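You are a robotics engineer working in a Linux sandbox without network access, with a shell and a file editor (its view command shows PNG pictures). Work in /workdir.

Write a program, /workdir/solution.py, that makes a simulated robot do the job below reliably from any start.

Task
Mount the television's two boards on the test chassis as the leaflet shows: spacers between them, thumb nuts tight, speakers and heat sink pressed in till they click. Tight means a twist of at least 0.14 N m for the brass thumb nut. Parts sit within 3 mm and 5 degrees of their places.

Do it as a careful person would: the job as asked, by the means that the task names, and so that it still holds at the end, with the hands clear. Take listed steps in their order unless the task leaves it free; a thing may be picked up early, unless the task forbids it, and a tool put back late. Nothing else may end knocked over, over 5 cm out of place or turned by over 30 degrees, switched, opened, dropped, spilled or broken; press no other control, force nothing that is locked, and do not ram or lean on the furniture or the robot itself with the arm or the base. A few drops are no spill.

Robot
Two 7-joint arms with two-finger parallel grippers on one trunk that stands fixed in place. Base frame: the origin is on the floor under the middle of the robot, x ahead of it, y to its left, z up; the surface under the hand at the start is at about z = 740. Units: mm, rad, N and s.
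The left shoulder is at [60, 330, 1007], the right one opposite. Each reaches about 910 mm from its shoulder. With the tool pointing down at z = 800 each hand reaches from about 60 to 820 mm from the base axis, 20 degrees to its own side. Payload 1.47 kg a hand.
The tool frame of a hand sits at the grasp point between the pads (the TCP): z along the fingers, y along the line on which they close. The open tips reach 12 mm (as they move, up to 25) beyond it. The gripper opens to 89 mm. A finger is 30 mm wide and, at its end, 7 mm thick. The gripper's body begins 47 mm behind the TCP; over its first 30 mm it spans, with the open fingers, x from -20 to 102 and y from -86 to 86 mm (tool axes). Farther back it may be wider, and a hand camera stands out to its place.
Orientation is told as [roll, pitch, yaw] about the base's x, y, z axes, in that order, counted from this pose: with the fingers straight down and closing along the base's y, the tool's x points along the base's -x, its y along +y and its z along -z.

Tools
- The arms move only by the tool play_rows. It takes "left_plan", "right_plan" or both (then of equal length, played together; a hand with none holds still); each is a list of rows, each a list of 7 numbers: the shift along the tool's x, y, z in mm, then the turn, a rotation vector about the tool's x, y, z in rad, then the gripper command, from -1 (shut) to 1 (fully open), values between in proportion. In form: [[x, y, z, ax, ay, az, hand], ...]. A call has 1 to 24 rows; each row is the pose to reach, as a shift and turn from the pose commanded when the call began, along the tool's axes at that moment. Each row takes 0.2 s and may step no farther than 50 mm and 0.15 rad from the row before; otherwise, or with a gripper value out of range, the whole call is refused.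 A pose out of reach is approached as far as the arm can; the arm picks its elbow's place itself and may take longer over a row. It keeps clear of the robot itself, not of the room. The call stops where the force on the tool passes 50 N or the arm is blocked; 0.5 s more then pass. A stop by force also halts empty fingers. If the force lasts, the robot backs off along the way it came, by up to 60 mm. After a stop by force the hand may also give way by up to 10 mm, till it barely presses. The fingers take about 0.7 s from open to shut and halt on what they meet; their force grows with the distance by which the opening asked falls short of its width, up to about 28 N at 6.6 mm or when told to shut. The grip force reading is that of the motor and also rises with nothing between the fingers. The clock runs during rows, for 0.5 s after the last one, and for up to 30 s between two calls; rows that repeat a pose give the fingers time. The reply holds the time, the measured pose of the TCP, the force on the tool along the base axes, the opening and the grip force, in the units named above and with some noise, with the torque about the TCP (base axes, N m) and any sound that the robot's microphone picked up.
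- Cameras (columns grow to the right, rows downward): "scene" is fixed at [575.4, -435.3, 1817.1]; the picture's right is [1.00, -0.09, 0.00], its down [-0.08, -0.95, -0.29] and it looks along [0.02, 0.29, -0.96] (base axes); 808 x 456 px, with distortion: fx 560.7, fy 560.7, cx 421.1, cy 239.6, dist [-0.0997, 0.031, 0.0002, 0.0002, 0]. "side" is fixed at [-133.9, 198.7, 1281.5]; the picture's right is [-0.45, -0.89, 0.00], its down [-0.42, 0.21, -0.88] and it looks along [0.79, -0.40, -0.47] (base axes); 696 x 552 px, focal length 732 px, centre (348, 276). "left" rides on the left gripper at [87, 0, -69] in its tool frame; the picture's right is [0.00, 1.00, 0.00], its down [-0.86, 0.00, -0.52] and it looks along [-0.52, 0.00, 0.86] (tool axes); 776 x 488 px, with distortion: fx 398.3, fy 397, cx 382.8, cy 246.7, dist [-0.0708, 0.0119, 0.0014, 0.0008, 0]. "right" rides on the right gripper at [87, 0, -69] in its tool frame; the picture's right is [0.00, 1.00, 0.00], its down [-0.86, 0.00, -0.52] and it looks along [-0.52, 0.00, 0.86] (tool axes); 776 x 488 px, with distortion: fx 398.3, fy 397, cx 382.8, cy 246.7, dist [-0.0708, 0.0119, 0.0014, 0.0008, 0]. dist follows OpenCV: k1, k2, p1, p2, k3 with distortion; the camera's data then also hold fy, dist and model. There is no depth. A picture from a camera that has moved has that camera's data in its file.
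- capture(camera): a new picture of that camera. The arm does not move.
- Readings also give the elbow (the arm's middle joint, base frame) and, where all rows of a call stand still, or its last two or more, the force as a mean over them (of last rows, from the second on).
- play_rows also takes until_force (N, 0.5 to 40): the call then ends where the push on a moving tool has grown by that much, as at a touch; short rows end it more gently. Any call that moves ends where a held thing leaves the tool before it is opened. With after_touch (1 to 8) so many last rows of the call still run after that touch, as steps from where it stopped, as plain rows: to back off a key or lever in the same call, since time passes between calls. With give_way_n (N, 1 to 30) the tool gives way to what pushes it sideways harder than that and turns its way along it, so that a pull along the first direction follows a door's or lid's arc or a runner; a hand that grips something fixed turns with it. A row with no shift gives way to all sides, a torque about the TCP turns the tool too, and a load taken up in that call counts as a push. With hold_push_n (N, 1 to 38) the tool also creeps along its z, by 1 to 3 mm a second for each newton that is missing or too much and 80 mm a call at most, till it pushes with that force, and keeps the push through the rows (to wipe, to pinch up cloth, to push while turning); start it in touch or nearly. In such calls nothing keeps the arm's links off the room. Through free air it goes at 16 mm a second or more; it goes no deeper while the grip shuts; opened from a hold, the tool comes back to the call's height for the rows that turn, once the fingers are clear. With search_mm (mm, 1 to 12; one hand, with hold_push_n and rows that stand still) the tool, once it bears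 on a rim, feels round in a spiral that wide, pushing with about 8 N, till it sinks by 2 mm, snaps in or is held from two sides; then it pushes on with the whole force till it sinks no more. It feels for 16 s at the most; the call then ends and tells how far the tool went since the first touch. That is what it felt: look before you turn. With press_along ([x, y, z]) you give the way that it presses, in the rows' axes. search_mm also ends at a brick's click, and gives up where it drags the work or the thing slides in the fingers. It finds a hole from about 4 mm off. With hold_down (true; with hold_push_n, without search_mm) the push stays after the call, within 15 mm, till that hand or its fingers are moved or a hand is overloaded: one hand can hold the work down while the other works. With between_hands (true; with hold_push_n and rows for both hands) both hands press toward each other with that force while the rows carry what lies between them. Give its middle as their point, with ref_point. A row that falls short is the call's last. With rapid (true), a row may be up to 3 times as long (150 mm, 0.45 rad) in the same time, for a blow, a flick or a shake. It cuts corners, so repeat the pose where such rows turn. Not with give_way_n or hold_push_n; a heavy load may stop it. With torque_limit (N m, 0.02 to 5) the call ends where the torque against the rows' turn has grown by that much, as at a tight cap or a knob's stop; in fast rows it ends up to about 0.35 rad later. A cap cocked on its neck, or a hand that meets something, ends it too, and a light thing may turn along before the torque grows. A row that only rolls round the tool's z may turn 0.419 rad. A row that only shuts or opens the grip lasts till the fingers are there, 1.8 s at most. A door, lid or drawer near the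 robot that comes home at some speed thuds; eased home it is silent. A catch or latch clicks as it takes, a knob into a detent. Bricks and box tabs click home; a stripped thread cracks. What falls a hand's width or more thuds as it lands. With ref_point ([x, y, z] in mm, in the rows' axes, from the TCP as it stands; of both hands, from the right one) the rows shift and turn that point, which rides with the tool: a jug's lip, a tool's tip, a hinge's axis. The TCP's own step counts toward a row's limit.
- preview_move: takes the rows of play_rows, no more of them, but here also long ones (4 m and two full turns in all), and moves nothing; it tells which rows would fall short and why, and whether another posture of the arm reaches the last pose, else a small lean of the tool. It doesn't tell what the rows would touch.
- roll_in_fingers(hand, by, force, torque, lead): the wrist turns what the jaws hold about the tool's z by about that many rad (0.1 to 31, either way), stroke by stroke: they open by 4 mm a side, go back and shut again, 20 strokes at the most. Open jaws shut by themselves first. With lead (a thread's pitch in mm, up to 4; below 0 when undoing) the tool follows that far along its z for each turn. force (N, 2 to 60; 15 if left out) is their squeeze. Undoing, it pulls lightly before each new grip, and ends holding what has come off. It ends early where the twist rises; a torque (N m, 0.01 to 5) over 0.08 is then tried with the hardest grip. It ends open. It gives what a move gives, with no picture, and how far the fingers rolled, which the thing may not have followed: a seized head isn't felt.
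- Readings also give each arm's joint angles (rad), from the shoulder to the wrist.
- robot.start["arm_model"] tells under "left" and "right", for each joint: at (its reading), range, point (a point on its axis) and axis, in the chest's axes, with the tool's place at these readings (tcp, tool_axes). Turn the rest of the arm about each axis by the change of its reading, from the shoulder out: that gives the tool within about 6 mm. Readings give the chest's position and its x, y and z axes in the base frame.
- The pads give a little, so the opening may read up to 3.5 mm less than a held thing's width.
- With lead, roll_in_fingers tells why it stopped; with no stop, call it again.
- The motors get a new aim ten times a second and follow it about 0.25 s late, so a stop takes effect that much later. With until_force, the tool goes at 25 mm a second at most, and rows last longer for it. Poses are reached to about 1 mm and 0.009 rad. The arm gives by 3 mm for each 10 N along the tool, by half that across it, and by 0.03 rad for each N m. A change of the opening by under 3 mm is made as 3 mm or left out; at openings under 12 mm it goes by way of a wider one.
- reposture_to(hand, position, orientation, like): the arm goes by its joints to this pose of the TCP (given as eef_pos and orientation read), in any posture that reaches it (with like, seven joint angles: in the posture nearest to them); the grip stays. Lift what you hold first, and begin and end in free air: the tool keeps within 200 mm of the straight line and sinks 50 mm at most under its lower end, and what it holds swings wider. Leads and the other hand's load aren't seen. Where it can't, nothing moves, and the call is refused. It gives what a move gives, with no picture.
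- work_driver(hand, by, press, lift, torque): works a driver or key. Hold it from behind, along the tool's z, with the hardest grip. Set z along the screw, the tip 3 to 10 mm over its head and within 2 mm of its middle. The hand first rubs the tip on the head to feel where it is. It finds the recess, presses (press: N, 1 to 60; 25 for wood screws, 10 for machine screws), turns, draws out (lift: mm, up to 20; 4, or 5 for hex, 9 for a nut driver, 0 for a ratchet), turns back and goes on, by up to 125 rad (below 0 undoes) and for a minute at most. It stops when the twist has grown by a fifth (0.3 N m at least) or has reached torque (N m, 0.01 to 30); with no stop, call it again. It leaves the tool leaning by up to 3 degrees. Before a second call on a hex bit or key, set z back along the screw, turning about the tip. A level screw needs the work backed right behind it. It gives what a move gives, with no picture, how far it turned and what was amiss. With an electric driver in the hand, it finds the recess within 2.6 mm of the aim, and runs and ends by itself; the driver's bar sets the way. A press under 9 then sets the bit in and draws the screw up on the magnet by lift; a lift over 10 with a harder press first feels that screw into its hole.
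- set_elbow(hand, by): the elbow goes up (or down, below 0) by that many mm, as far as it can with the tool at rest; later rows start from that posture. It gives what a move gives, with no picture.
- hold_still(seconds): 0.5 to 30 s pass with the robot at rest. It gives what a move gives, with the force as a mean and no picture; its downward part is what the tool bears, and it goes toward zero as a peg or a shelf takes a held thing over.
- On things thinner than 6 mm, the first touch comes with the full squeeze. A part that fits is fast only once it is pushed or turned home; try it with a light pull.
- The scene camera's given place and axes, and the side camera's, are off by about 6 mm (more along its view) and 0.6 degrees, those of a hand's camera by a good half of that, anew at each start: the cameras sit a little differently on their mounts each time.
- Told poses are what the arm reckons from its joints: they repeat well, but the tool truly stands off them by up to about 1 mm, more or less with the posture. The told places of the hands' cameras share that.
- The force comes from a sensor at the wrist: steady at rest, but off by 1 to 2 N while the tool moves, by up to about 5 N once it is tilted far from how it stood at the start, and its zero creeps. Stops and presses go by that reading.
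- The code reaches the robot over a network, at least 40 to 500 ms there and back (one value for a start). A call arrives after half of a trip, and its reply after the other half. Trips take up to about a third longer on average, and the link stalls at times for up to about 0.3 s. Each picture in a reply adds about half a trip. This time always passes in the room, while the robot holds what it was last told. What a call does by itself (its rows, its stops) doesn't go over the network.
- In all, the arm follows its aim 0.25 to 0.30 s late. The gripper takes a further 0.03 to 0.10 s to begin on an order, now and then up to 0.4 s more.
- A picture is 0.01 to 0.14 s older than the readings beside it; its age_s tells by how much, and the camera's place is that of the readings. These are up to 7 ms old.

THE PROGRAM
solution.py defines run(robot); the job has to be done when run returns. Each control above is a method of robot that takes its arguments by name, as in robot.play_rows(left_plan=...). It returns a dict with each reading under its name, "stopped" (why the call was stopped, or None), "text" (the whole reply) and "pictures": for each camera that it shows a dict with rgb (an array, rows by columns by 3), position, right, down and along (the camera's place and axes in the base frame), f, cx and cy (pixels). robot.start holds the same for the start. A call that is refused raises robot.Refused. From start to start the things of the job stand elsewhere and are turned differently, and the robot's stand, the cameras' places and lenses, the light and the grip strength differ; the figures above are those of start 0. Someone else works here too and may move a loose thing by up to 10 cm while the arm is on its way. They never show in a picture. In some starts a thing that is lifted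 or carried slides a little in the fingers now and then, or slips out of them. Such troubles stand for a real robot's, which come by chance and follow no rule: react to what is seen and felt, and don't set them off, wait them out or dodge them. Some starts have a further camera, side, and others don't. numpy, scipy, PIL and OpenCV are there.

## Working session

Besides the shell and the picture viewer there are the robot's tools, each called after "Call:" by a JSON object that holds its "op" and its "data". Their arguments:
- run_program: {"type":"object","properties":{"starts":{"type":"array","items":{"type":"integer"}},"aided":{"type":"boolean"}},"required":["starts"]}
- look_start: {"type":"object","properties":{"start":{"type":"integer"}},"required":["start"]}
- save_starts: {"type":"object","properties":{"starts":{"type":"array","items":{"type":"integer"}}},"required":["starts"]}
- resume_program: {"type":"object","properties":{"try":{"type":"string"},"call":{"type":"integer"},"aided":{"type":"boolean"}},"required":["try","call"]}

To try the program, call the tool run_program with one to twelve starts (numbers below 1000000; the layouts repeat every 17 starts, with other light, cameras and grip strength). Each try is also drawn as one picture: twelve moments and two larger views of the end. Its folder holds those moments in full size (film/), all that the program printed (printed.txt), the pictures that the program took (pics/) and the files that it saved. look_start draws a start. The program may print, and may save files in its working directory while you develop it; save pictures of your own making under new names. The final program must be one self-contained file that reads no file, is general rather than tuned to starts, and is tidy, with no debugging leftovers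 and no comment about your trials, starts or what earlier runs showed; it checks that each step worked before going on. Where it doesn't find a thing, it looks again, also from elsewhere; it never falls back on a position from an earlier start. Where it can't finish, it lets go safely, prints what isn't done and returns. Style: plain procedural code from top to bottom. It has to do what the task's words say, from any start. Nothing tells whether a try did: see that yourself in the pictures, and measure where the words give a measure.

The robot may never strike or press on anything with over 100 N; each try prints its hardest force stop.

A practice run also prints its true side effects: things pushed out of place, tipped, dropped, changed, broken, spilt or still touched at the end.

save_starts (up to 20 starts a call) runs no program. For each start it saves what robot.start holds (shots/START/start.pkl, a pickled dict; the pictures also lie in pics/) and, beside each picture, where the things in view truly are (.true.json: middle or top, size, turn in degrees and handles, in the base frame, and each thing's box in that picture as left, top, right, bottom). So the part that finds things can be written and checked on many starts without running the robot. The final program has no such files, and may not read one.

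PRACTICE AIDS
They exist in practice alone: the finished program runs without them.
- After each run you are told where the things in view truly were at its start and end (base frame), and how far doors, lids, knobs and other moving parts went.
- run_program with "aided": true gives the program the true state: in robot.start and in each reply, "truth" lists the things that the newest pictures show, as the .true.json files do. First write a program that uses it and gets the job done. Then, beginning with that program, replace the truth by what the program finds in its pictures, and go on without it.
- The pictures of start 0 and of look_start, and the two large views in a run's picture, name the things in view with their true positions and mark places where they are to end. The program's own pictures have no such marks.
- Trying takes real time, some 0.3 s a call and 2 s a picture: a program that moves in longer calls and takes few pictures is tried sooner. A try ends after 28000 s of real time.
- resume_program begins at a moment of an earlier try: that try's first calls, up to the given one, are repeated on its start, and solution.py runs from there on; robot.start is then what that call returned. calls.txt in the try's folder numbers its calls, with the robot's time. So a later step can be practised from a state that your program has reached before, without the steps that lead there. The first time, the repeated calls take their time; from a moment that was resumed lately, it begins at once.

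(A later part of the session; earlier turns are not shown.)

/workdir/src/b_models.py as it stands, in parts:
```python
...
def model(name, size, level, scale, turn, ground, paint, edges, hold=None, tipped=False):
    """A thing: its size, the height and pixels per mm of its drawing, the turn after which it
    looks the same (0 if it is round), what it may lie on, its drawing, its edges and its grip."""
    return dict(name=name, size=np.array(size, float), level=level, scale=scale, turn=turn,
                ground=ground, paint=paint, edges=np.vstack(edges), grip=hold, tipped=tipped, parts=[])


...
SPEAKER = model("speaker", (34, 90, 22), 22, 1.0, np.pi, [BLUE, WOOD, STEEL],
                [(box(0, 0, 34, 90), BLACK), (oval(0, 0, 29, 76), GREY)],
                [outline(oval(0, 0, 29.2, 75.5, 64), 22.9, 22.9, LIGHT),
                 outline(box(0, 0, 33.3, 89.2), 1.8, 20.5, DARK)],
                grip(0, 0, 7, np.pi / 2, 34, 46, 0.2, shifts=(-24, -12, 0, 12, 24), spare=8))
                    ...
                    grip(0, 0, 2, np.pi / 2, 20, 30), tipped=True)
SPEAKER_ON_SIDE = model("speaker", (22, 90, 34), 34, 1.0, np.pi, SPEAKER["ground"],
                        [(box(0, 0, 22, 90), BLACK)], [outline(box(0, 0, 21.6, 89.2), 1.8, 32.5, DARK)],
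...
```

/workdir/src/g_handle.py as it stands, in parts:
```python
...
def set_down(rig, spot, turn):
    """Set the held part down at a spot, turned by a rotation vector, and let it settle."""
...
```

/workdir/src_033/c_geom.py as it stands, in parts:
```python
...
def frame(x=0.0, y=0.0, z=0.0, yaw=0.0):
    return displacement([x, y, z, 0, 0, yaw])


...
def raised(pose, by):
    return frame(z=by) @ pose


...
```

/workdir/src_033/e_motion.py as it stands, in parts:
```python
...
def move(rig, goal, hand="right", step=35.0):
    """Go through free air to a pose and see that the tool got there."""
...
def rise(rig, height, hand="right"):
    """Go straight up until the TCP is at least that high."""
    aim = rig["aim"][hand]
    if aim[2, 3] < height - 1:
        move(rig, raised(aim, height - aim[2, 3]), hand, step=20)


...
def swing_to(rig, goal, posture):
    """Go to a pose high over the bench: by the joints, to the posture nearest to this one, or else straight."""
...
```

```bash
cd /workdir; cat src/g_handle.py src/h_job.py; cat dev_x4.py
```

```text
# ---------------------------------------------------------------- handling things

def grip_pose(thing, pose, tilt):
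    hold = thing["grip"]
    tip = hold["x"], hold["y"], hold["low"] + FINGER_HALF_WIDTH * abs(np.sin(tilt))
    return pose @ tool_frame(tip, hold["side"], tilt) @ frame(z=-tip_length(hold["width"]))


def least_tilt(rig, thing, poses):
    """The least tilt of the tool with which the arm reaches a thing at all these poses."""
    for tilt in np.arange(thing["grip"]["tilt"], 1.0, 0.05):
        if all(in_reach(rig, grip_pose(thing, pose, tilt)) for pose in poses):
            return tilt
    return np.inf


def roomiest_grips(rig, thing, pose):
    """A part with each of its grips and its pose for that, first those with most room for the fingers."""
    hold = thing["grip"]
    others = [apply(place_of(rig, "parts board"), PEGS)] if hold["low"] < PEG_HEIGHT else []
    for kind in LOOSE_PARTS:
        others += [apply(other, kind["edges"][:, :3])
                   for likeness, other in match_drawing(rig["view"], kind, pose, 50 + kind["size"].max() / 2, most=3)
                   if likeness > (0.64 if kind["tipped"] else 0.6) and apart(other, pose) > 12]
    grips = []
    for turn, shift, opening in lattice(hold["turns"], hold["shifts"], [hold["opening"], hold["width"] + 4]):
        gripped, turned = dict(thing, grip=dict(hold, y=hold["y"] + shift, opening=opening)), pose @ frame(yaw=turn)
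        room = 10.0
        for points in others:
            x, y, _ = np.abs(apply(np.linalg.inv(turned), points) - [0, hold["y"] + shift, 0]).T
            past = np.c_[np.abs(x - opening / 2 - 5) - 5, y - FINGER_HALF_WIDTH]
            room = min(room, (np.linalg.norm(np.maximum(past, 0), axis=1) + np.minimum(past.max(axis=1), 0)).min())
        room = min(room, 2 * (opening - hold["width"]) - 6)
        grips.append((room - abs(turn) - abs(shift) / 12 - 20 * least_tilt(rig, gripped, [turned]), gripped, turned))
    return [way[1:] for way in sorted(grips, key=lambda way: -way[0])]


def let_go(rig, thing):
    set_fingers(rig, thing["grip"]["opening"])
    rig["held"] = None
    rise(rig, rig["table"] + TRAVEL_HEIGHT)


def measure_again(rig, thing, pose, earlier_views):
    """The pose of a thing that the hand is about to grip, or None if it isn't there."""
    view = look(rig)
    seen = measure(view, thing, pose, give=1.0 * is_large(thing))
    if earlier_views and (seen is None or apart(seen, pose) > 2.5):
        return measure_freely(earlier_views + [view], thing, pose)
    return seen


def is_on_head(view, pose):
    """Whether a slanting view shows the thumb nut at a pose to be upside down."""
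    upright, on_head = (fit_edges([view], form["edges"], pose, [2, 2, 0, 0, 0, 0], (6, 4, 2, 2))[3]
                        for form in (NUT, NUT_ON_HEAD))
    return on_head > upright + 7


def way_of_cone(rig, pose):
    """Whether a speaker on its side has its grey cone toward x (1) or away from it (-1)."""
    near = 1 if apply(np.linalg.inv(pose), rig["shoulder"]["right"])[0] > 0 else -1
    view = look_at(rig, apply(pose, [100 * near, 0, 17]), 110, tilt=0.7)
    if view is None:
        raise Trouble("a speaker on its side is out of reach")
    middle, ends = (np.median(sample(view["rgb"], project(view, apply(pose, lattice([11 * near], ys, [13, 17, 21])))))
                    for ys in ([-20, 0, 20], [-41.5, 41.5]))
    return near if middle > 1.2 * ends else -near


def close_on(rig, thing, pose, tilt):
    """Go down over a thing and shut the fingers, also where they are held up a little short of
    the grip. Returns whether they hold it."""
    tool = grip_pose(thing, pose, tilt)
    move(rig, grip_pose(thing, pose @ frame(z=45), tilt), step=15)
    if feel(rig, tool, 6, step=4):
        if tool_pose(rig)[2, 3] - tool[2, 3] > thing["grip"]["spare"]:
            return False
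        play(rig, [raised(rig["aim"]["right"], 0.7)])
    set_fingers(rig, SHUT)
    if abs(finger_gap(rig) - thing["grip"]["width"]) > 2.5:
        return False
    rig["held"] = dict(thing=thing, pose=np.linalg.inv(tool_pose(rig)) @ pose, origin=tool_pose(rig), tilt=tilt)
    return True


def touch_top(rig, thing, pose):
    """Set both fingertips on top of a part. Returns whether they touch it."""
    top = dict(thing, grip=grip(0, 0, thing["size"][2], np.pi / 2, thing["size"][0] - 14, None))
    tilt = least_tilt(rig, top, [pose @ frame(y=15)])
    tool = grip_pose(top, pose @ frame(y=FINGER_HALF_WIDTH * np.cos(tilt) * (tilt > 0)), tilt)
    set_fingers(rig, top["grip"]["width"])
    travel(rig, raised(tool, 14))
    return feel(rig, raised(tool, -3), 4, step=1.5)


def draw_aside(rig, thing, pose, by):
    """Draw a part along its x by its top, to make room for a finger beside it."""
    if touch_top(rig, thing, pose):
        play(rig, [raised(rig["aim"]["right"], -1.5)])
        feel(rig, frame(*(by * pose[:3, 0])) @ rig["aim"]["right"], 12)
    rise(rig, rig["table"] + TRAVEL_HEIGHT)


def take_hold(rig, wanted, spots, goal, known=False):
    """Find a thing, unless it is known to be at the first spot, and grip it so that it can be
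    brought to a goal. After a grip that fails, the next best is tried."""
    failures, to_clear = 0, goal if wanted is SPEAKER and len(spots) > 1 else None
    for attempt in range(10):
        set_fingers(rig, wanted["grip"]["opening"])
        if known and not attempt:
            thing, pose, views = wanted, spots[0], []
        elif is_large(wanted):
            thing, pose, views = wanted, find(rig, wanted, spots), [rig["view"]]
        else:
            grips = roomiest_grips(rig, *find_part(rig, wanted, spots, to_clear))
            (thing, pose), views = grips[failures % len(grips)], [rig["view"]]
        spots = [pose] + spots
        if wanted is SPEAKER and thing["size"][2] > thing["size"][0]:
            thing = dict(thing, cone=way_of_cone(rig, pose))
        tilt = least_tilt(rig, thing, [pose] if thing["tipped"] else [pose, goal])
        if tilt == np.inf:
            raise Trouble(f"the {thing['name']} is out of reach")
        if tilt < 0 and failures and in_reach(rig, grip_pose(thing, pose, 0)):
            tilt = 0.0
        hover = grip_pose(thing, pose @ frame(z=45), tilt)
        travel(rig, overhead(rig, hover))
        if not feel(rig, hover, 6, step=5):
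            seen = pose if thing["tipped"] else measure_again(rig, thing, pose, views)
            if seen is not None:
                pose = seen
            elif not attempt or apart(pose, spots[1]) > 2:
                continue
            if wanted is NUT and not thing["tipped"] and is_on_head(rig["view"], pose):
                thing = NUT_ON_HEAD
            set_fingers(rig, thing["grip"]["opening"])
            if close_on(rig, thing, pose, tilt):
                return
        failures += 1
        let_go(rig, thing)
        if wanted is SPEAKER and failures % 2 == 0:
            draw_aside(rig, thing, pose, 14 if failures % 4 else -14)
    raise Trouble(f"the {wanted['name']} can't be gripped")


def set_down(rig, spot, turn):
    """Set the held part down at a spot, turned by a rotation vector, and let it settle."""
    thing = rig["held"]["thing"]
    middle = rig["held"]["pose"] @ frame(z=thing["size"][2] / 2)
    tool = spot @ displacement([0, 0, 0, *turn]) @ np.linalg.inv(middle)
    above = spot @ tool_frame((0, -30, 170), np.pi / 2, 0.5)
    travel(rig, above)
    posture = rig["now"]["right_joint angles"]
    swing_to(rig, raised(tool, 150), posture)
    travel(rig, raised(tool, 60))
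    if not feel(rig, raised(tool, 25), 5, step=3):
        feel(rig, tool, 3, step=1)
    set_fingers(rig, thing["grip"]["width"] + 11)
    rig["held"] = None
    move(rig, rig["aim"]["right"] @ frame(z=-25), step=5)
    rise(rig, above[2, 3])
    swing_to(rig, above, posture)


def stand_up(rig):
    """Turn a tipped part upright: a small one where the speakers lay, a speaker before the chassis.
    One that is upside down goes by way of its end. Returns the spot where the part is left."""
    thing = rig["held"]["thing"]
    if is_small(thing):
        spot = place_of(rig, "parts board") @ frame(48, 100, PARTS_BOARD["size"][2])
        set_down(rig, spot, (1.15 - rig["held"]["tilt"], 0, 0))
        return spot
    spot = place_of(rig, "chassis") @ frame(-30, -145)
    set_down(rig, spot, (0, -0.8 * thing.get("cone", 0), 0))
    if "cone" not in thing:
        for form, turn in ((SPEAKER_ON_HEAD, np.pi / 2), (SPEAKER_ON_END, 1.4)):
            travel(rig, grip_pose(form, spot @ frame(z=45), -0.3))
            if not close_on(rig, form, spot, -0.3):
                let_go(rig, form)
                break
            set_down(rig, spot, (turn, 0, 0))
    return spot


def slide(rig, base, goal, handle, seat=(0, 0, 0)):
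    """Draw a base over the bench to a goal, by a handle that sits at a seat on it."""
    for _ in range(4):
        if apart(place_of(rig, base), goal) < 15:
            return
        take_hold(rig, handle, [place_of(rig, base) @ frame(*seat)], goal @ frame(*seat), known=True)
        held = rig["held"]["pose"] @ np.linalg.inv(frame(*seat))
        tool = raised(goal, (tool_pose(rig) @ held)[2, 3] - goal[2, 3]) @ np.linalg.inv(held)
        try:
            for _ in range(3):
                if not feel(rig, tool, 35, step=4):
                    break
        except Slip:
            pass
        note_place(rig, base, tool_pose(rig) @ held)
        let_go(rig, handle)
        locate(rig, base, look(rig))
    raise Trouble(f"the {base} can't be slid to where it is needed")


def see_in_hand(rig, view):
    """Bring the held thing's pose up to date with whatever it has slid in the fingers."""
    thing = rig["held"]["thing"]
    most = thing["size"][2] - thing["grip"]["low"] - 3 if is_small(thing) else 12
    shifts = apply(frame(yaw=thing["grip"]["side"]), lattice([0], np.arange(-1.5, 2, 0.5), np.arange(1.0, -most, -1)))
    pose = sweep_edges(view, thing["edges"], view["tool"] @ rig["held"]["pose"], shifts, [[0, 0, 0]])
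    freedom = [0.7, 0.2, 2, 0, 0, 0] if is_small(thing) else [2, 2, 3, 0.03, 0.03, 0.03]
    pose, _, share, _ = fit_edges([view], thing["edges"], pose, freedom)
    if share > 0.4:
        rig["held"]["pose"] = np.linalg.inv(view["tool"]) @ pose
    hide_thing(view, thing, view["tool"] @ rig["held"]["pose"])


def foot_height(rig, base):
    """How high the held thing's underside is above that of a base."""
    return (tool_pose(rig) @ rig["held"]["pose"])[2, 3] - place_of(rig, base)[2, 3]


def lower(rig, base, level):
    """Lower the held thing until it touches something, slowly about the level where it should."""
    for above, force, step in ((3, 5, 4), (-3, 3, 0.7)):
        way = foot_height(rig, base) - level - above
        if way > 1 and feel(rig, raised(rig["aim"]["right"], -way), force, step=step):
            return True
    return False


def feel_for_opening(rig, width):
    """Feel round on a rim until the held thing sinks in."""
    down = [float(part) for part in -rig["aim"]["right"][2, :3]]
    play(rig, [rig["aim"]["right"]] * 3, hold_push_n=5, search_mm=width, press_along=down)
    rig["aim"]["right"] = tool_pose(rig)


def set_in(rig, base, seat, rim):
    """Carry the held thing over its seat on a base and lower it past the rim into it.
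    Returns whether it went down to the seat."""
    def tool_at(level):
        return place_of(rig, base) @ frame(*seat[:2], level) @ np.linalg.inv(rig["held"]["pose"])

    travel(rig, overhead(rig, tool_at(rim + 20)))
    view = look(rig)
    see_in_hand(rig, view)
    if not confirm(rig, base, view) and not is_large(rig["held"]["thing"]):
        locate(rig, base)
        travel(rig, overhead(rig, tool_at(rim + 20)))
    if feel(rig, tool_at(rim + 10), 6, step=5):
        return False
    move(rig, tool_at(rim + 10))
    if not (lower(rig, base, rim) or lower(rig, base, seat[2])):
        return False
    for _ in range(2):
        if foot_height(rig, base) > seat[2] + 1.5:
            feel_for_opening(rig, 4 if foot_height(rig, base) > rim - 2.5 else 2)
    return abs(foot_height(rig, base) - seat[2]) < 2.5


def put_back(rig):
    """Set what the hand holds down where it was taken from."""
    thing, tool = rig["held"]["thing"], rig["held"]["origin"]
    travel(rig, raised(tool, 30))
    feel(rig, raised(tool, -1), 4, step=2)
    let_go(rig, thing)


def press_in(rig, thing, base, seat):
    """Press a part that lies in its seat with the fingertips until it clicks."""
    if touch_top(rig, thing, locate(rig, base, look(rig)) @ frame(*seat)):
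        touch = rig["aim"]["right"]
        for depth in np.arange(5.0, 14, 1.5):
            if rig["clicked"] or rig["now"]["right_contact_force"][2] > 33:
                break
            play(rig, path_to(rig, raised(touch, -depth), "right", 1.5))
    rise(rig, rig["table"] + TRAVEL_HEIGHT)
    return rig["clicked"]


def screw_down(rig, thing, base, seat):
    """Turn a nut that rests on its stud's thread until it is tight."""
    tip = apply(locate(rig, base, look(rig)) @ frame(*seat), [0, 0, 7.5])
    tool = tool_frame(tip, bearing(rig, tip) + 1.05) @ frame(z=-tip_length(thing["grip"]["width"]))
    for _ in range(9):
        travel(rig, tool)
        reply = command(rig, "roll_in_fingers", hand="right", by=2 * np.pi, force=15, torque=0.2, lead=1.0)
        rig["aim"]["right"] = tool_pose(rig)
        if reply["stopped"]:
            break
    rise(rig, rig["table"] + TRAVEL_HEIGHT)
    return bool(reply["stopped"])


def sits(rig, thing, base, seat):
    """Whether a slanting view shows a part in its seat, from where the hand is or else from farther back."""
    whole = with_part(rig["bases"][base][0], thing, seat)
    point = apply(place_of(rig, base), seat)
    for turn in (None, 0.0, 0.9):
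        view = look(rig) if turn is None else look_at(rig, point, 130, bearing(rig, point) + turn, 0.2)
        slanting = view and apart(view["camera"], frame(*point)) > 30
        pose = measure(view, whole, place_of(rig, base)) if slanting else None
        if pose is not None:
            seen = measure(view, thing, pose @ frame(*seat), within=2.5, give=1.5 * is_large(thing),
                           least=0.55 if thing is SPACER else CLEARLY)
            if seen is not None and np.linalg.norm(seen[:3, 3] - apply(pose, seat)) < 1.8 + is_large(thing):
                note_place(rig, base, pose)
                return True
    return False


def bring(rig, thing, spots, base, seat, rim):
    """Fetch a part and set it loosely in its seat. Returns whether it has got there; a part that
    was tipped is only stood up. Places where a part may have been left are added to the spots."""
    take_hold(rig, thing, spots, place_of(rig, base) @ frame(*seat))
    move(rig, raised(rig["aim"]["right"], 20), step=5)
    rig["clicked"] = False
    if rig["held"]["thing"]["tipped"]:
        spots.insert(0, stand_up(rig))
        return False
    if any(set_in(rig, base, seat, rim) for _ in range(2)):
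        let_go(rig, thing)
        return True
    put_back(rig)
    spots.insert(0, locate(rig, base) @ frame(*seat))
    return False


def mount(rig, thing, spots, base, seat, rim, loose_level=None, fasten=None):
    """Bring a part into its seat on a base, fasten it and see that it sits."""
    loose_seat = *seat[:2], loose_level or seat[2]
    for _ in range(8):
        try:
            brought = bring(rig, thing, spots, base, loose_seat, rim)
        except Slip:
            brought = False
            let_go(rig, thing)
            spots.insert(0, frame(*tool_pose(rig)[:2, 3], spots[0][2, 3]))
        if not (brought or sits(rig, thing, base, loose_seat)):
            continue
        if (fasten is None or fasten(rig, thing, base, seat)) and sits(rig, thing, base, seat):
            rig["bases"][base] = with_part(rig["bases"][base][0], thing, seat), place_of(rig, base)
            return
        spots.insert(0, place_of(rig, base) @ frame(*seat))
    raise Trouble(f"a {thing['name']} can't be fixed in its place")

# ---------------------------------------------------------------- the job

def park(rig, hand):
    outward = 70 if hand == "left" else -70
    goal = tool_frame(rig["shoulder"][hand] + [230, outward, 90], swing_and_side(rig["aim"][hand])[1])
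    rise(rig, rig["table"] + 200, hand)
    move(rig, goal, hand)


def survey(rig):
    """Find the chassis, feel its height, calibrate the hand's camera on it and find the parts board."""
    park(rig, "left")
    chassis = find(rig, CHASSIS, [frame(690, -60, rig["table"])])
    set_fingers(rig, 12)
    tip = apply(chassis, [-25, -40, 0])
    tool = tool_frame([*tip[:2], rig["table"] + PLATE], bearing(rig, tip)) @ frame(z=-tip_length(12))
    travel(rig, raised(tool, 40))
    if not (feel(rig, raised(tool, 8), 5, step=3) or feel(rig, raised(tool, -25), 4, step=1)):
        raise Trouble("the chassis can't be felt where it is seen")
    rig["table"] += tool_pose(rig)[2, 3] - tool[2, 3] - 0.4
    rise(rig, rig["table"] + TRAVEL_HEIGHT)
    set_fingers(rig, SPEAKER["grip"]["opening"])

    chassis = frame(*chassis[:2, 3], rig["table"], yaw_of(chassis))
    point = apply(chassis, [-35, -30, PLATE])
    views = [look_at(rig, point, distance, bearing(rig, point) + turn, tilt) for distance, turn, tilt in
             ((110, 0, 0), (160, -1.3, 0), (170, 0, 0.45), (160, 1.3, 0))]
    views = [view for view in views if view]
    chassis, rig["correction"], share, _ = fit_edges(views, CHASSIS["edges"], chassis, [10, 10, 0, 0, 0, 0.1],
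                                                     (14, 8, 4, 2, 2), [4, 4, 6, 0.01, 0.01, 0.01])
    if share < 0.6:
        raise Trouble("the hand's camera can't be calibrated on the chassis")
    rig["bases"]["chassis"], rig["chassis home"] = (CHASSIS, chassis), chassis
    rig["bases"]["parts board"] = PARTS_BOARD, chassis @ frame(-260, 0)
    locate(rig, "parts board")


def on_parts_board(rig, y):
    return [place_of(rig, "parts board") @ frame(0, y, PARTS_BOARD["size"][2])]


def drawn_in(pose, way, reached, most):
    """A pose drawn against the y of `way` by the least that makes it reached."""
    for pull in np.arange(0, most, 5.0):
        goal = frame(*(-pull * way[:3, 1])) @ pose
        if reached(goal):
            break
    return goal


def mount_speakers(rig):
    spots = on_parts_board(rig, 70)
    for x, y in SEATS:
        mount(rig, SPEAKER, spots, "chassis", (x, y, PLATE), CLIP_RIM, PLATE + 1, press_in)


def mount_supply_board(rig):
    pose = find(rig, SUPPLY, [rig["chassis home"] @ frame(310, -73, RIB_TOP)])
    rest = pose @ frame(0, 73)
    rig["bases"]["board rest"] = with_part(REST, SIGNAL, ON_REST), frame(*rest[:2, 3], rig["table"], yaw_of(rest))
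    mount(rig, SUPPLY, [pose], "chassis", (0, 0, COLLAR), STUD_TIP)


def mount_spacers(rig):
    def studs_reached(pose):
        return all(in_reach(rig, tool_frame(apply(pose, [x, y + 18, STUD_TIP]), 0)) for x, y in STUDS)

    near = drawn_in(place_of(rig, "chassis"), place_of(rig, "parts board"), studs_reached, 140)
    slide(rig, "chassis", near, SUPPLY, (0, 0, COLLAR))
    spots = on_parts_board(rig, -40)
    for x, y in STUDS:
        mount(rig, SPACER, spots, "chassis", (x, y, SPACER_FOOT), STUD_TIP)


def mount_signal_board(rig):
    def board_reached(pose):
        return least_tilt(rig, SIGNAL, [pose @ frame(*ON_REST) @ frame(y=15)]) < 0.65

    home = place_of(rig, "board rest")
    slide(rig, "board rest", drawn_in(home, home, board_reached, 105), rig["bases"]["board rest"][0])
    mount(rig, SIGNAL, [place_of(rig, "board rest") @ frame(*ON_REST)], "chassis", (0, 0, SPACER_TOP), STUD_TIP)
    rig["bases"]["board rest"] = REST, place_of(rig, "board rest")
    slide(rig, "board rest", home, REST)


def mount_nuts(rig):
    spots = on_parts_board(rig, -70)
    for x, y in STUDS:
        mount(rig, NUT, spots, "chassis", (x, y, NUT_FOOT), STUD_TIP, THREAD_TOP, screw_down)


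def mount_heat_sink(rig):
    board = SIGNAL
    for x, y in STUDS:
        board = with_part(board, NUT, (x, y, NUT_FOOT - SPACER_TOP))
    rig["bases"]["signal board"] = board, place_of(rig, "chassis") @ frame(z=SPACER_TOP)
    mount(rig, HEAT_SINK, on_parts_board(rig, -20), "signal board", (*CHIP, CHIP_TOP), BRACKET_RIM,
          CHIP_TOP + 1, press_in)


def return_chassis(rig):
    slide(rig, "chassis", rig["chassis home"], rig["bases"]["signal board"][0], (0, 0, SPACER_TOP))


def run(robot):
    steps = [("find the chassis", survey),
             ("press the speakers into their clips", mount_speakers),
             ("set the supply board on the studs", mount_supply_board),
             ("put the spacers on the studs", mount_spacers),
             ("set the signal board on the spacers", mount_signal_board),
             ("tighten the thumb nuts", mount_nuts),
             ("press the heat sink onto its chip", mount_heat_sink),
             ("slide the chassis back to its place", return_chassis)]
    rig = make_rig(robot)
    for number, (words, step) in enumerate(steps):
        try:
            step(rig)
        except (Trouble, robot.Refused) as trouble:
            print(f"Stopped, since {trouble}. Not done: " + "; ".join(words for words, _ in steps[number:]))
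            break
        print("Done:", words)
    try:
        if rig["held"]:
            put_back(rig)
        park(rig, "right")
    except (Trouble, robot.Refused) as trouble:
        print(f"The hand isn't parked, since {trouble}")

# ---- speakers only, with forced flips
def _run(robot):
    rig=make_rig(robot); survey(rig)
    rng=np.random.default_rng(int(np.asarray(robot.start['pictures']['right']['rgb']).sum())+SEED)
    try:
        sp=on_parts_board(rig,70)[0]
        take_hold(rig,SPEAKER,[sp],sp)
        move(rig,raised(rig['aim']['right'],45),step=10)
        # turn it upside down by two quarter turns
        spot=place_of(rig,'chassis')@frame(-30,-145)
        set_down(rig,spot,(0,0,0))
        for form,turn in ((dict(SPEAKER_ON_HEAD),np.pi/2),(SPEAKER_ON_END,1.4)):
            travel(rig,grip_pose(form,spot@frame(z=45),-.3)); assert close_on(rig,form,spot,-.3); set_down(rig,spot,(turn,0,0))
        say('INJECT flipped')
        take_hold(rig,SPEAKER,[spot,sp],spot); move(rig,raised(rig['aim']['right'],45),step=10)
        p=place_of(rig,'chassis')@frame(rng.choice([-122,122])+rng.uniform(-20,20),rng.uniform(-30,40),15+rng.uniform(3,10),rng.uniform(-.6,.6))
        t=p@np.linalg.inv(rig['held']['pose']); travel(rig,raised(t,40)); feel(rig,t,5,step=4); let_go(rig,SPEAKER)
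        say('INJECT placed')
        global bring
        b=bring; first=[1]
        def bring(rig,thing,spots,*a):
            if first: first.pop(); spots.insert(0,frame(*p[:2,3],748))
            return b(rig,thing,spots,*a)
        mount_speakers(rig); print('speakers done')
    except (Trouble,robot.Refused) as e:
        print('TROUBLE',e); rig['held']=None; rise(rig,865)
SEED=0
```

```bash
cd /workdir; ls runs | tail -12; cat tv.sh; d=$(ls -d runs/*034*63* 2>/dev/null); echo $d; tail -30 $d/trace.txt | cut -c1-260
```

```text
033_start108
033_start109
033_start110
033_start114
034_start107
034_start110
034_start57
034_start63
034_start64
034_start66
034_start72
034_start75
#!/bin/sh
# tv.sh run from to : trace between two sim times
awk -v a=$2 -v b=$3 '{t=substr($1,2)+0} t>=a && t<=b' runs/$1/trace.txt | sed 's/the commanded pose is now the measured one//; s/(right hand)//; s/the right tool went since the first touch/went/; s/play_rows //' | cut -c1-${4:-230}
runs/034_start63
[65.0 104]       cmd play_rows {'until_force': 6} [560.7, 109.5, 825.8] [0.4, -0.2, 0.0] 45.5 []
[65.0 106]     fit [view7] share 1.00 n 124/124 [-0.2 -0.1  0. ] [ 0.   0.  -0.6]
[65.0 106]   measure view7 speaker+24 <541.2 110.5 747.6 -90.7d> -> <541.1 110.1 747.6 -90.7d>
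[69.6 110]       cmd play_rows {'until_force': 6} [560.3, 110.6, 781.6] [0.0, 0.0, 0.1] 45.5 []
[71.3 113]   close_on  speaker+24 <541.1 110.1 747.6 -90.7d> 0.20 -> True
[71.3 113]   take_hold  speaker+0 [<528.7 76.3 747.6 -90.7d>] <528.7 76.3 747.6 -90.7d> -> None
[73.1 116] set_down  <336.5 -135.1 739.6 -89.0d> [0 0 0] ...
[84.9 134]       cmd play_rows {'until_force': 5} [356.0, -134.5, 787.1] [0.0, 0.0, -0.6] 34.0 []
[88.8 140]       cmd play_rows {'until_force': 3} [356.3, -134.5, 774.3] [-0.1, 0.0, 0.0] 34.0 ['stopped in row 15 (right hand): TOUCH']
[95.3 147]   set_down  <336.5 -135.1 739.6 -89.0d> [0 0 0] -> None
[103.3 157]       cmd play_rows {'until_force': 6} [343.7, -134.7, 773.8] [0.1, -0.2, -0.3] 45.1 []
[105.1 159]   close_on  speaker~+0 <336.5 -135.1 739.6 -89.0d> -0.30 -> True
[105.1 159] set_down  <336.5 -135.1 739.6 -89.0d> [1.57 0 0] ...
[116.8 177]       cmd play_rows {'until_force': 5} [313.2, -135.0, 791.1] [-0.2, -0.2, 1.4] 34.0 ['stopped in row 8 (right hand): TOUCH']
[121.0 181]       cmd play_rows {} [289.4, -135.5, 799.5] [0.3, -0.3, -0.1] 45.1 ["right hand out of reach, approached as far as the arm can: row 1 (row 1: the arm would meet the robot's body; short by 17.0 mm and 0.0 rad)"]
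[121.0 181]       miss 6 <289.2 -135.5 909.6 1.5d> [-105.2   -0.2   32.5] [-0.   1.5  0. ] [0.258, 0.456, 1.122, 2.953, -1.813, 1.674, 3.06]
[122.0 182]       cmd play_rows {} [289.4, -135.5, 799.5] [0.1, -0.4, -0.2] 45.1 ["right hand out of reach, approached as far as the arm can: row 1 (row 1: the arm would meet the robot's body; short by 18.0 mm and 0.0 rad)"]
[122.0 182]       miss 6 <289.2 -135.5 909.6 1.5d> [-105.2   -0.2   32.5] [-0.   1.5  0. ] [0.258, 0.457, 1.122, 2.953, -1.813, 1.674, 3.06]
[123.0 183]       cmd play_rows {} [289.4, -135.5, 799.5] [0.4, -0.3, 0.1] 45.1 ["right hand out of reach, approached as far as the arm can: row 1 (row 1: the arm would meet the robot's body; short by 18.0 mm and 0.0 rad)"]
[123.0 183]       miss 6 <289.2 -135.5 909.6 1.5d> [-105.2   -0.2   32.5] [-0.   1.5  0. ] [0.258, 0.457, 1.122, 2.953, -1.813, 1.674, 3.06]
[124.0 185]       cmd play_rows {} [289.4, -135.5, 799.5] [0.4, -0.3, 0.1] 45.1 ["right hand out of reach, approached as far as the arm can: row 1 (row 1: the arm would meet the robot's body; short by 18.0 mm and 0.0 rad)"]
[124.0 185]       miss 6 <289.2 -135.5 909.6 1.5d> [-105.2   -0.2   32.5] [-0.   1.5  0. ] [0.258, 0.457, 1.122, 2.953, -1.813, 1.676, 3.06]
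[125.0 186]       cmd play_rows {} [289.4, -135.5, 799.5] [0.3, -0.5, -0.1] 45.1 ["right hand out of reach, approached as far as the arm can: row 1 (row 1: the arm would meet the robot's body; short by 16.0 mm and 0.0 rad)"]
[125.0 186]       miss 4 <289.4 -135.5 865.0 1.5d> [-62.6  -0.1  19.2] [-0.  0. -0.] [0.258, 0.457, 1.122, 2.953, -1.813, 1.674, 3.06]
[125.9 187]       cmd play_rows {} [289.4, -135.5, 799.5] [0.3, -0.4, -0.1] 45.1 ["right hand out of reach, approached as far as the arm can: row 1 (row 1: the arm would meet the robot's body; short by 16.0 mm and 0.0 rad)"]
[125.9 187]       miss 4 <289.4 -135.5 865.0 1.5d> [-62.6  -0.1  19.2] [-0.  0. -0.] [0.258, 0.457, 1.122, 2.953, -1.813, 1.676, 3.06]
[126.9 188]       cmd play_rows {} [289.4, -135.5, 799.5] [0.4, -0.5, 0.0] 45.1 ["right hand out of reach, approached as far as the arm can: row 1 (row 1: the arm would meet the robot's body; short by 16.0 mm and 0.0 rad)"]
[126.9 188]       miss 4 <289.4 -135.5 865.0 1.5d> [-62.6  -0.1  19.2] [-0.  0. -0.] [0.258, 0.457, 1.122, 2.953, -1.813, 1.676, 3.06]
[127.9 189]       cmd play_rows {} [289.4, -135.5, 799.5] [0.3, -0.2, -0.2] 45.1 ["right hand out of reach, approached as far as the arm can: row 1 (row 1: the arm would meet the robot's body; short by 16.0 mm and 0.0 rad)"]
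[127.9 189]       miss 4 <289.4 -135.5 865.0 1.5d> [-62.6  -0.1  19.2] [-0.  0. -0.] [0.258, 0.457, 1.122, 2.953, -1.813, 1.676, 3.06]
```

```bash
cd /workdir; python3 - <<'E'
import re
p='src/g_handle.py'; s=open(p).read()
s=s.replace('''        if wanted is SPEAKER and thing["size"][2] > thing["size"][0]:''','''        if np.array_equal(thing["size"], SPEAKER_ON_SIDE["size"]):''')
s=s.replace('''    move(rig, rig["aim"]["right"] @ frame(z=-25), step=5)
    rise(rig, above[2, 3])
    swing_to(rig, above, posture)''','''    move(rig, rig["aim"]["right"] @ frame(z=-25), step=5)
    move(rig, raised(tool, 150), step=20)
    swing_to(rig, above, posture)''')
open(p,'w').write(s)
p='src/b_models.py'; s=open(p).read()
s=s.replace('''SPEAKER_ON_SIDE = model(''','''
# A speaker may come to lie on a long side or on its cone; it stands on end only while it is turned over.
SPEAKER_ON_SIDE = model(''')
open(p,'w').write(s)
E
./build.sh dev_log.py dev_x4.py
```

```text
built
```

Call:
{"op": "run_program", "data": {"starts": [63,64], "aided": true}}

```text
start 63: the program ran to its end; ended at 132 s after 62 calls; force stops 0; side effects: none; picture: runs/035_start63/film.png
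truly, at the start (base frame, mm): steel test chassis middle [482.0, -163.0, 771.0], turned -90.0 degrees; orange television supply board middle [362.0, -495.0, 771.0], turned -91.0 degrees; green television signal board middle [508.0, -497.0, 770.0], turned -91.0 degrees; white nylon spacer middle [460.0, 123.0, 761.0], turned -91.0 degrees; white nylon spacer middle [458.0, 31.0, 761.0], turned -91.0 degrees; white nylon spacer middle [410.0, 124.0, 761.0], turned -91.0 degrees; white nylon spacer middle [408.0, 32.0, 761.0], turned -91.0 degrees; brass thumb nut middle [409.0, 78.0, 754.0], turned -91.0 degrees; brass thumb nut middle [357.0, 125.0, 754.0], turned -91.0 degrees; brass thumb nut middle [356.0, 79.0, 754.0], turned -91.0 degrees; brass thumb nut middle [374.0, 15.0, 754.0], turned -70.0 degrees; finned heat sink middle [459.0, 77.0, 756.0], turned -91.0 degrees; black oblong speaker middle [542.0, 110.0, 759.0], turned -91.0 degrees; black oblong speaker middle [540.0, 40.0, 759.0], turned -91.0 degrees; pegged parts board middle [459.0, 77.0, 748.0], turned -91.0 degrees; red t-shirt middle [741.0, 89.0, 772.0], its own corners (two of the hem, then the upper outer ends) [[737.0, 168.0, 741.0], [745.0, 96.0, 741.0], [643.0, 40.0, 741.0], [818.0, 144.0, 741.0]], the middle of its top edge [719.0, 6.0, 745.0], 20% lying open
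truly, at the end (base frame, mm): steel test chassis middle [482.0, -163.0, 771.0], turned -90.0 degrees; orange television supply board middle [362.0, -495.0, 771.0], turned -91.0 degrees; green television signal board middle [508.0, -497.0, 770.0], turned -91.0 degrees; white nylon spacer middle [460.0, 123.0, 761.0], turned -91.0 degrees; white nylon spacer middle [458.0, 31.0, 761.0], turned -91.0 degrees; white nylon spacer middle [410.0, 124.0, 761.0], turned -91.0 degrees; white nylon spacer middle [408.0, 32.0, 761.0], turned -91.0 degrees; brass thumb nut middle [409.0, 78.0, 754.0], turned -91.0 degrees; brass thumb nut middle [357.0, 125.0, 754.0], turned -91.0 degrees; brass thumb nut middle [356.0, 79.0, 754.0], turned -91.0 degrees; brass thumb nut middle [374.0, 15.0, 754.0], turned -70.0 degrees; finned heat sink middle [459.0, 77.0, 756.0], turned -91.0 degrees; black oblong speaker middle [337.0, -134.0, 785.0], turned -89.0 degrees; black oblong speaker middle [540.0, 40.0, 759.0], turned -91.0 degrees; pegged parts board middle [459.0, 77.0, 748.0], turned -91.0 degrees; ribbed board rest middle [435.0, -496.0, 750.0], turned -91.0 degrees
           ~~~~~~~~^^^^^^^^^^^^^^^^^^^^^
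  File "solution.py", line 1270, in g
    r=f(*a,**k)
  File "solution.py", line 936, in set_down
    move(rig, raised(tool, 150), step=20)
    ~~~~^^^^^^^^^^^^^^^^^^^^^^^^^^^^^^^^^
  File "solution.py", line 584, in move
    raise Trouble(f"the {hand} arm can't reach {goal[:3, 3].round()}")
<run_path>.Trouble: the right arm can't reach [ 313. -134.  897.]

During handling of the above exception, another exception occurred:

Traceback (most recent call last):
  File "solution.py", line 1305, in run
    try: _run(robot)
         ~~~~^^^^^^^
  File "solution.py", line 1334, in _run
    print('TROUBLE',e); rig['held']=None; rise(rig,865)
                                          ~~~~^^^^^^^^^
  File "solution.py", line 596, in rise
    move(rig, raised(aim, height - aim[2, 3]), hand, step=20)
    ~~~~^^^^^^^^^^^^^^^^^^^^^^^^^^^^^^^^^^^^^^^^^^^^^^^^^^^^^
  File "solution.py", line 584, in move
    raise Trouble(f"the {hand} arm can't reach {goal[:3, 3].round()}")
<run_path>.Trouble: the right arm can't reach [ 289. -135.  865.]
Traceback (most recent call last):
  File "solution.py", line 1321, in _run
    travel(rig,grip_pose(form,spot@frame(z=45),-.3)); assert close_on(rig,form,spot,-.3); set_down(rig,spot,(turn,0,0))
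                                                                                          ~~~~~~~~^^^^^^^^^^^^^^^^^^^^^
  File "solution.py", line 1270, in g
    r=f(*a,**k)
  File "solution.py", line 936, in set_down
    move(rig, raised(tool, 150), step=20)
    ~~~~^^^^^^^^^^^^^^^^^^^^^^^^^^^^^^^^^
  File "solution.py", line 584, in move
    raise Trouble(f"the {hand} arm can't reach {goal[:3, 3].round()}")
<run_path>.Trouble: the right arm can't reach [ 313. -134.  897.]

During handling of the above exception, another exception occurred:

Traceback (most recent call last):
  File "solution.py", line 1305, in run
    try: _run(robot)
         ~~~~^^^^^^^
  File "solution.py", line 1334, in _run
    print('TROUBLE',e); rig['held']=None; rise(rig,865)
                                          ~~~~^^^^^^^^^
  File "solution.py", line 596, in rise
    move(rig, raised(aim, height - aim[2, 3]), hand, step=20)
    ~~~~^^^^^^^^^^^^^^^^^^^^^^^^^^^^^^^^^^^^^^^^^^^^^^^^^^^^^
  File "solution.py", line 584, in move
    raise Trouble(f"the {hand} arm can't reach {goal[:3, 3].round()}")
<run_path>.Trouble: the right arm can't reach [ 289. -135.  865.]

table 739.68 cpu 23 views 8 real 174 Fri Dec 25 19:41:49 2026

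start 64: the program ran to its end; ended at 532 s after 208 calls; force stops 0; side effects: none; picture: runs/035_start64/film.png
truly, at the start (base frame, mm): steel test chassis middle [691.0, 21.0, 771.0], turned -40.0 degrees; orange television supply board middle [825.0, -303.0, 771.0], turned -39.0 degrees; green television signal board middle [916.0, -189.0, 770.0], turned -39.0 degrees; white nylon spacer middle [452.0, 199.0, 761.0], turned -45.0 degrees; white nylon spacer middle [536.0, 132.0, 761.0], turned 67.0 degrees; white nylon spacer middle [416.0, 163.0, 761.0], turned -45.0 degrees; white nylon spacer middle [482.0, 98.0, 761.0], turned -45.0 degrees; brass thumb nut middle [449.0, 131.0, 754.0], turned -45.0 degrees; brass thumb nut middle [379.0, 126.0, 754.0], turned -45.0 degrees; brass thumb nut middle [412.0, 93.0, 754.0], turned -45.0 degrees; brass thumb nut middle [455.0, 47.0, 754.0], turned -67.0 degrees; finned heat sink middle [484.0, 166.0, 756.0], turned -45.0 degrees; black oblong speaker middle [518.0, 249.0, 759.0], turned -45.0 degrees; black oblong speaker middle [567.0, 199.0, 759.0], turned -45.0 degrees; pegged parts board middle [484.0, 166.0, 748.0], turned -45.0 degrees; red t-shirt middle [673.0, 375.0, 772.0], its own corners (two of the hem, then the upper outer ends) [[614.0, 428.0, 741.0], [671.0, 383.0, 741.0], [639.0, 271.0, 741.0], [689.0, 468.0, 741.0]], the middle of its top edge [717.0, 300.0, 745.0], 20% lying open
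truly, at the end (base frame, mm): steel test chassis middle [691.0, 21.0, 771.0], turned -40.0 degrees; orange television supply board middle [825.0, -303.0, 771.0], turned -39.0 degrees; green television signal board middle [916.0, -189.0, 770.0], turned -39.0 degrees; white nylon spacer middle [452.0, 199.0, 761.0], turned -45.0 degrees; white nylon spacer middle [536.0, 132.0, 761.0], turned 67.0 degrees; white nylon spacer middle [416.0, 163.0, 761.0], turned -45.0 degrees; white nylon spacer middle [482.0, 98.0, 761.0], turned -45.0 degrees; brass thumb nut middle [449.0, 131.0, 754.0], turned -45.0 degrees; brass thumb nut middle [379.0, 126.0, 754.0], turned -45.0 degrees; brass thumb nut middle [412.0, 93.0, 754.0], turned -45.0 degrees; brass thumb nut middle [455.0, 47.0, 754.0], turned -67.0 degrees; finned heat sink middle [484.0, 166.0, 756.0], turned -45.0 degrees; black oblong speaker middle [597.0, 100.0, 760.0], turned -40.0 degrees; black oblong speaker middle [784.0, -58.0, 760.0], turned -41.0 degrees; television leaflet middle [926.0, 132.0, 873.0], turned -44.0 degrees; ribbed board rest middle [870.0, -246.0, 750.0], turned -39.0 degrees
truly, parts that move: door turns from 0 (shut) to 100 (open) degrees: 0 at the start, 0 to 0 on the way, 0 at the end
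speakers done
table 739.48 cpu 198 views 25 real 760 Fri Dec 25 19:41:49 2026
```

```bash
cd /workdir; python3 - <<'E'
p='src/g_handle.py'; s=open(p).read()
s=s.replace('''def set_down(rig, spot, turn):
    """Set the held part down at a spot, turned by a rotation vector, and let it settle."""''','''def set_down(rig, spot, turn, back=25.0):
    """Set the held part down at a spot, turned by a rotation vector, let it settle and draw the
    fingers back so far before they rise."""''')
s=s.replace('''@ frame(z=-25), step=5)
    move(rig, raised(tool, 150), step=20)''','''@ frame(z=-back), step=5)
    move(rig, raised(tool, 150), step=20)''')
s=s.replace('''            set_down(rig, spot, (turn, 0, 0))''','''            set_down(rig, spot, (turn, 0, 0), back=0)''')
open(p,'w').write(s)
p='dev_x4.py'; s=open(p).read()
s=s.replace("set_down(rig,spot,(turn,0,0))","set_down(rig,spot,(turn,0,0),back=0)")
open(p,'w').write(s)
E
./build.sh dev_log.py dev_x4.py; ./tv.sh 035_start63 112 124 250 | head -12
```

```text
built
[120.4 163]       cmd {'until_force': 5} [312.5, -133.6, 791.2] [-0.6, 0.0, 1.3] 34.0 ['stopped in row 8 : TOUCH']
```

Call:
{"op": "run_program", "data": {"starts": [63], "aided": true}}

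```text
start 63: the program ran to its end; ended at 716 s after 246 calls; force stops 0; side effects: none; picture: runs/036_start63/film.png
truly, at the start (base frame, mm): steel test chassis middle [482.0, -163.0, 771.0], turned -90.0 degrees; orange television supply board middle [362.0, -495.0, 771.0], turned -91.0 degrees; green television signal board middle [508.0, -497.0, 770.0], turned -91.0 degrees; white nylon spacer middle [460.0, 123.0, 761.0], turned -91.0 degrees; white nylon spacer middle [458.0, 31.0, 761.0], turned -91.0 degrees; white nylon spacer middle [410.0, 124.0, 761.0], turned -91.0 degrees; white nylon spacer middle [408.0, 32.0, 761.0], turned -91.0 degrees; brass thumb nut middle [409.0, 78.0, 754.0], turned -91.0 degrees; brass thumb nut middle [357.0, 125.0, 754.0], turned -91.0 degrees; brass thumb nut middle [356.0, 79.0, 754.0], turned -91.0 degrees; brass thumb nut middle [374.0, 15.0, 754.0], turned -70.0 degrees; finned heat sink middle [459.0, 77.0, 756.0], turned -91.0 degrees; black oblong speaker middle [542.0, 110.0, 759.0], turned -91.0 degrees; black oblong speaker middle [540.0, 40.0, 759.0], turned -91.0 degrees; pegged parts board middle [459.0, 77.0, 748.0], turned -91.0 degrees; red t-shirt middle [741.0, 89.0, 772.0], its own corners (two of the hem, then the upper outer ends) [[737.0, 168.0, 741.0], [745.0, 96.0, 741.0], [643.0, 40.0, 741.0], [818.0, 144.0, 741.0]], the middle of its top edge [719.0, 6.0, 745.0], 20% lying open
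truly, at the end (base frame, mm): steel test chassis middle [481.0, -164.0, 771.0], turned -89.0 degrees; orange television supply board middle [362.0, -495.0, 771.0], turned -91.0 degrees; green television signal board middle [508.0, -497.0, 770.0], turned -91.0 degrees; white nylon spacer middle [460.0, 123.0, 761.0], turned -91.0 degrees; white nylon spacer middle [458.0, 31.0, 761.0], turned -91.0 degrees; white nylon spacer middle [410.0, 124.0, 761.0], turned -91.0 degrees; white nylon spacer middle [408.0, 32.0, 761.0], turned -91.0 degrees; brass thumb nut middle [409.0, 78.0, 754.0], turned -91.0 degrees; brass thumb nut middle [357.0, 125.0, 754.0], turned -91.0 degrees; brass thumb nut middle [356.0, 79.0, 754.0], turned -91.0 degrees; brass thumb nut middle [374.0, 15.0, 754.0], turned -70.0 degrees; finned heat sink middle [459.0, 77.0, 756.0], turned -91.0 degrees; black oblong speaker middle [480.0, -42.0, 760.0], turned -89.0 degrees; black oblong speaker middle [483.0, -286.0, 760.0], turned -89.0 degrees; ribbed board rest middle [435.0, -496.0, 750.0], turned -91.0 degrees; television leaflet middle [737.0, -287.0, 873.0], turned -87.0 degrees
speakers done
table 739.78 cpu 262 views 33 real 1004 Fri Dec 25 19:56:44 2026
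```

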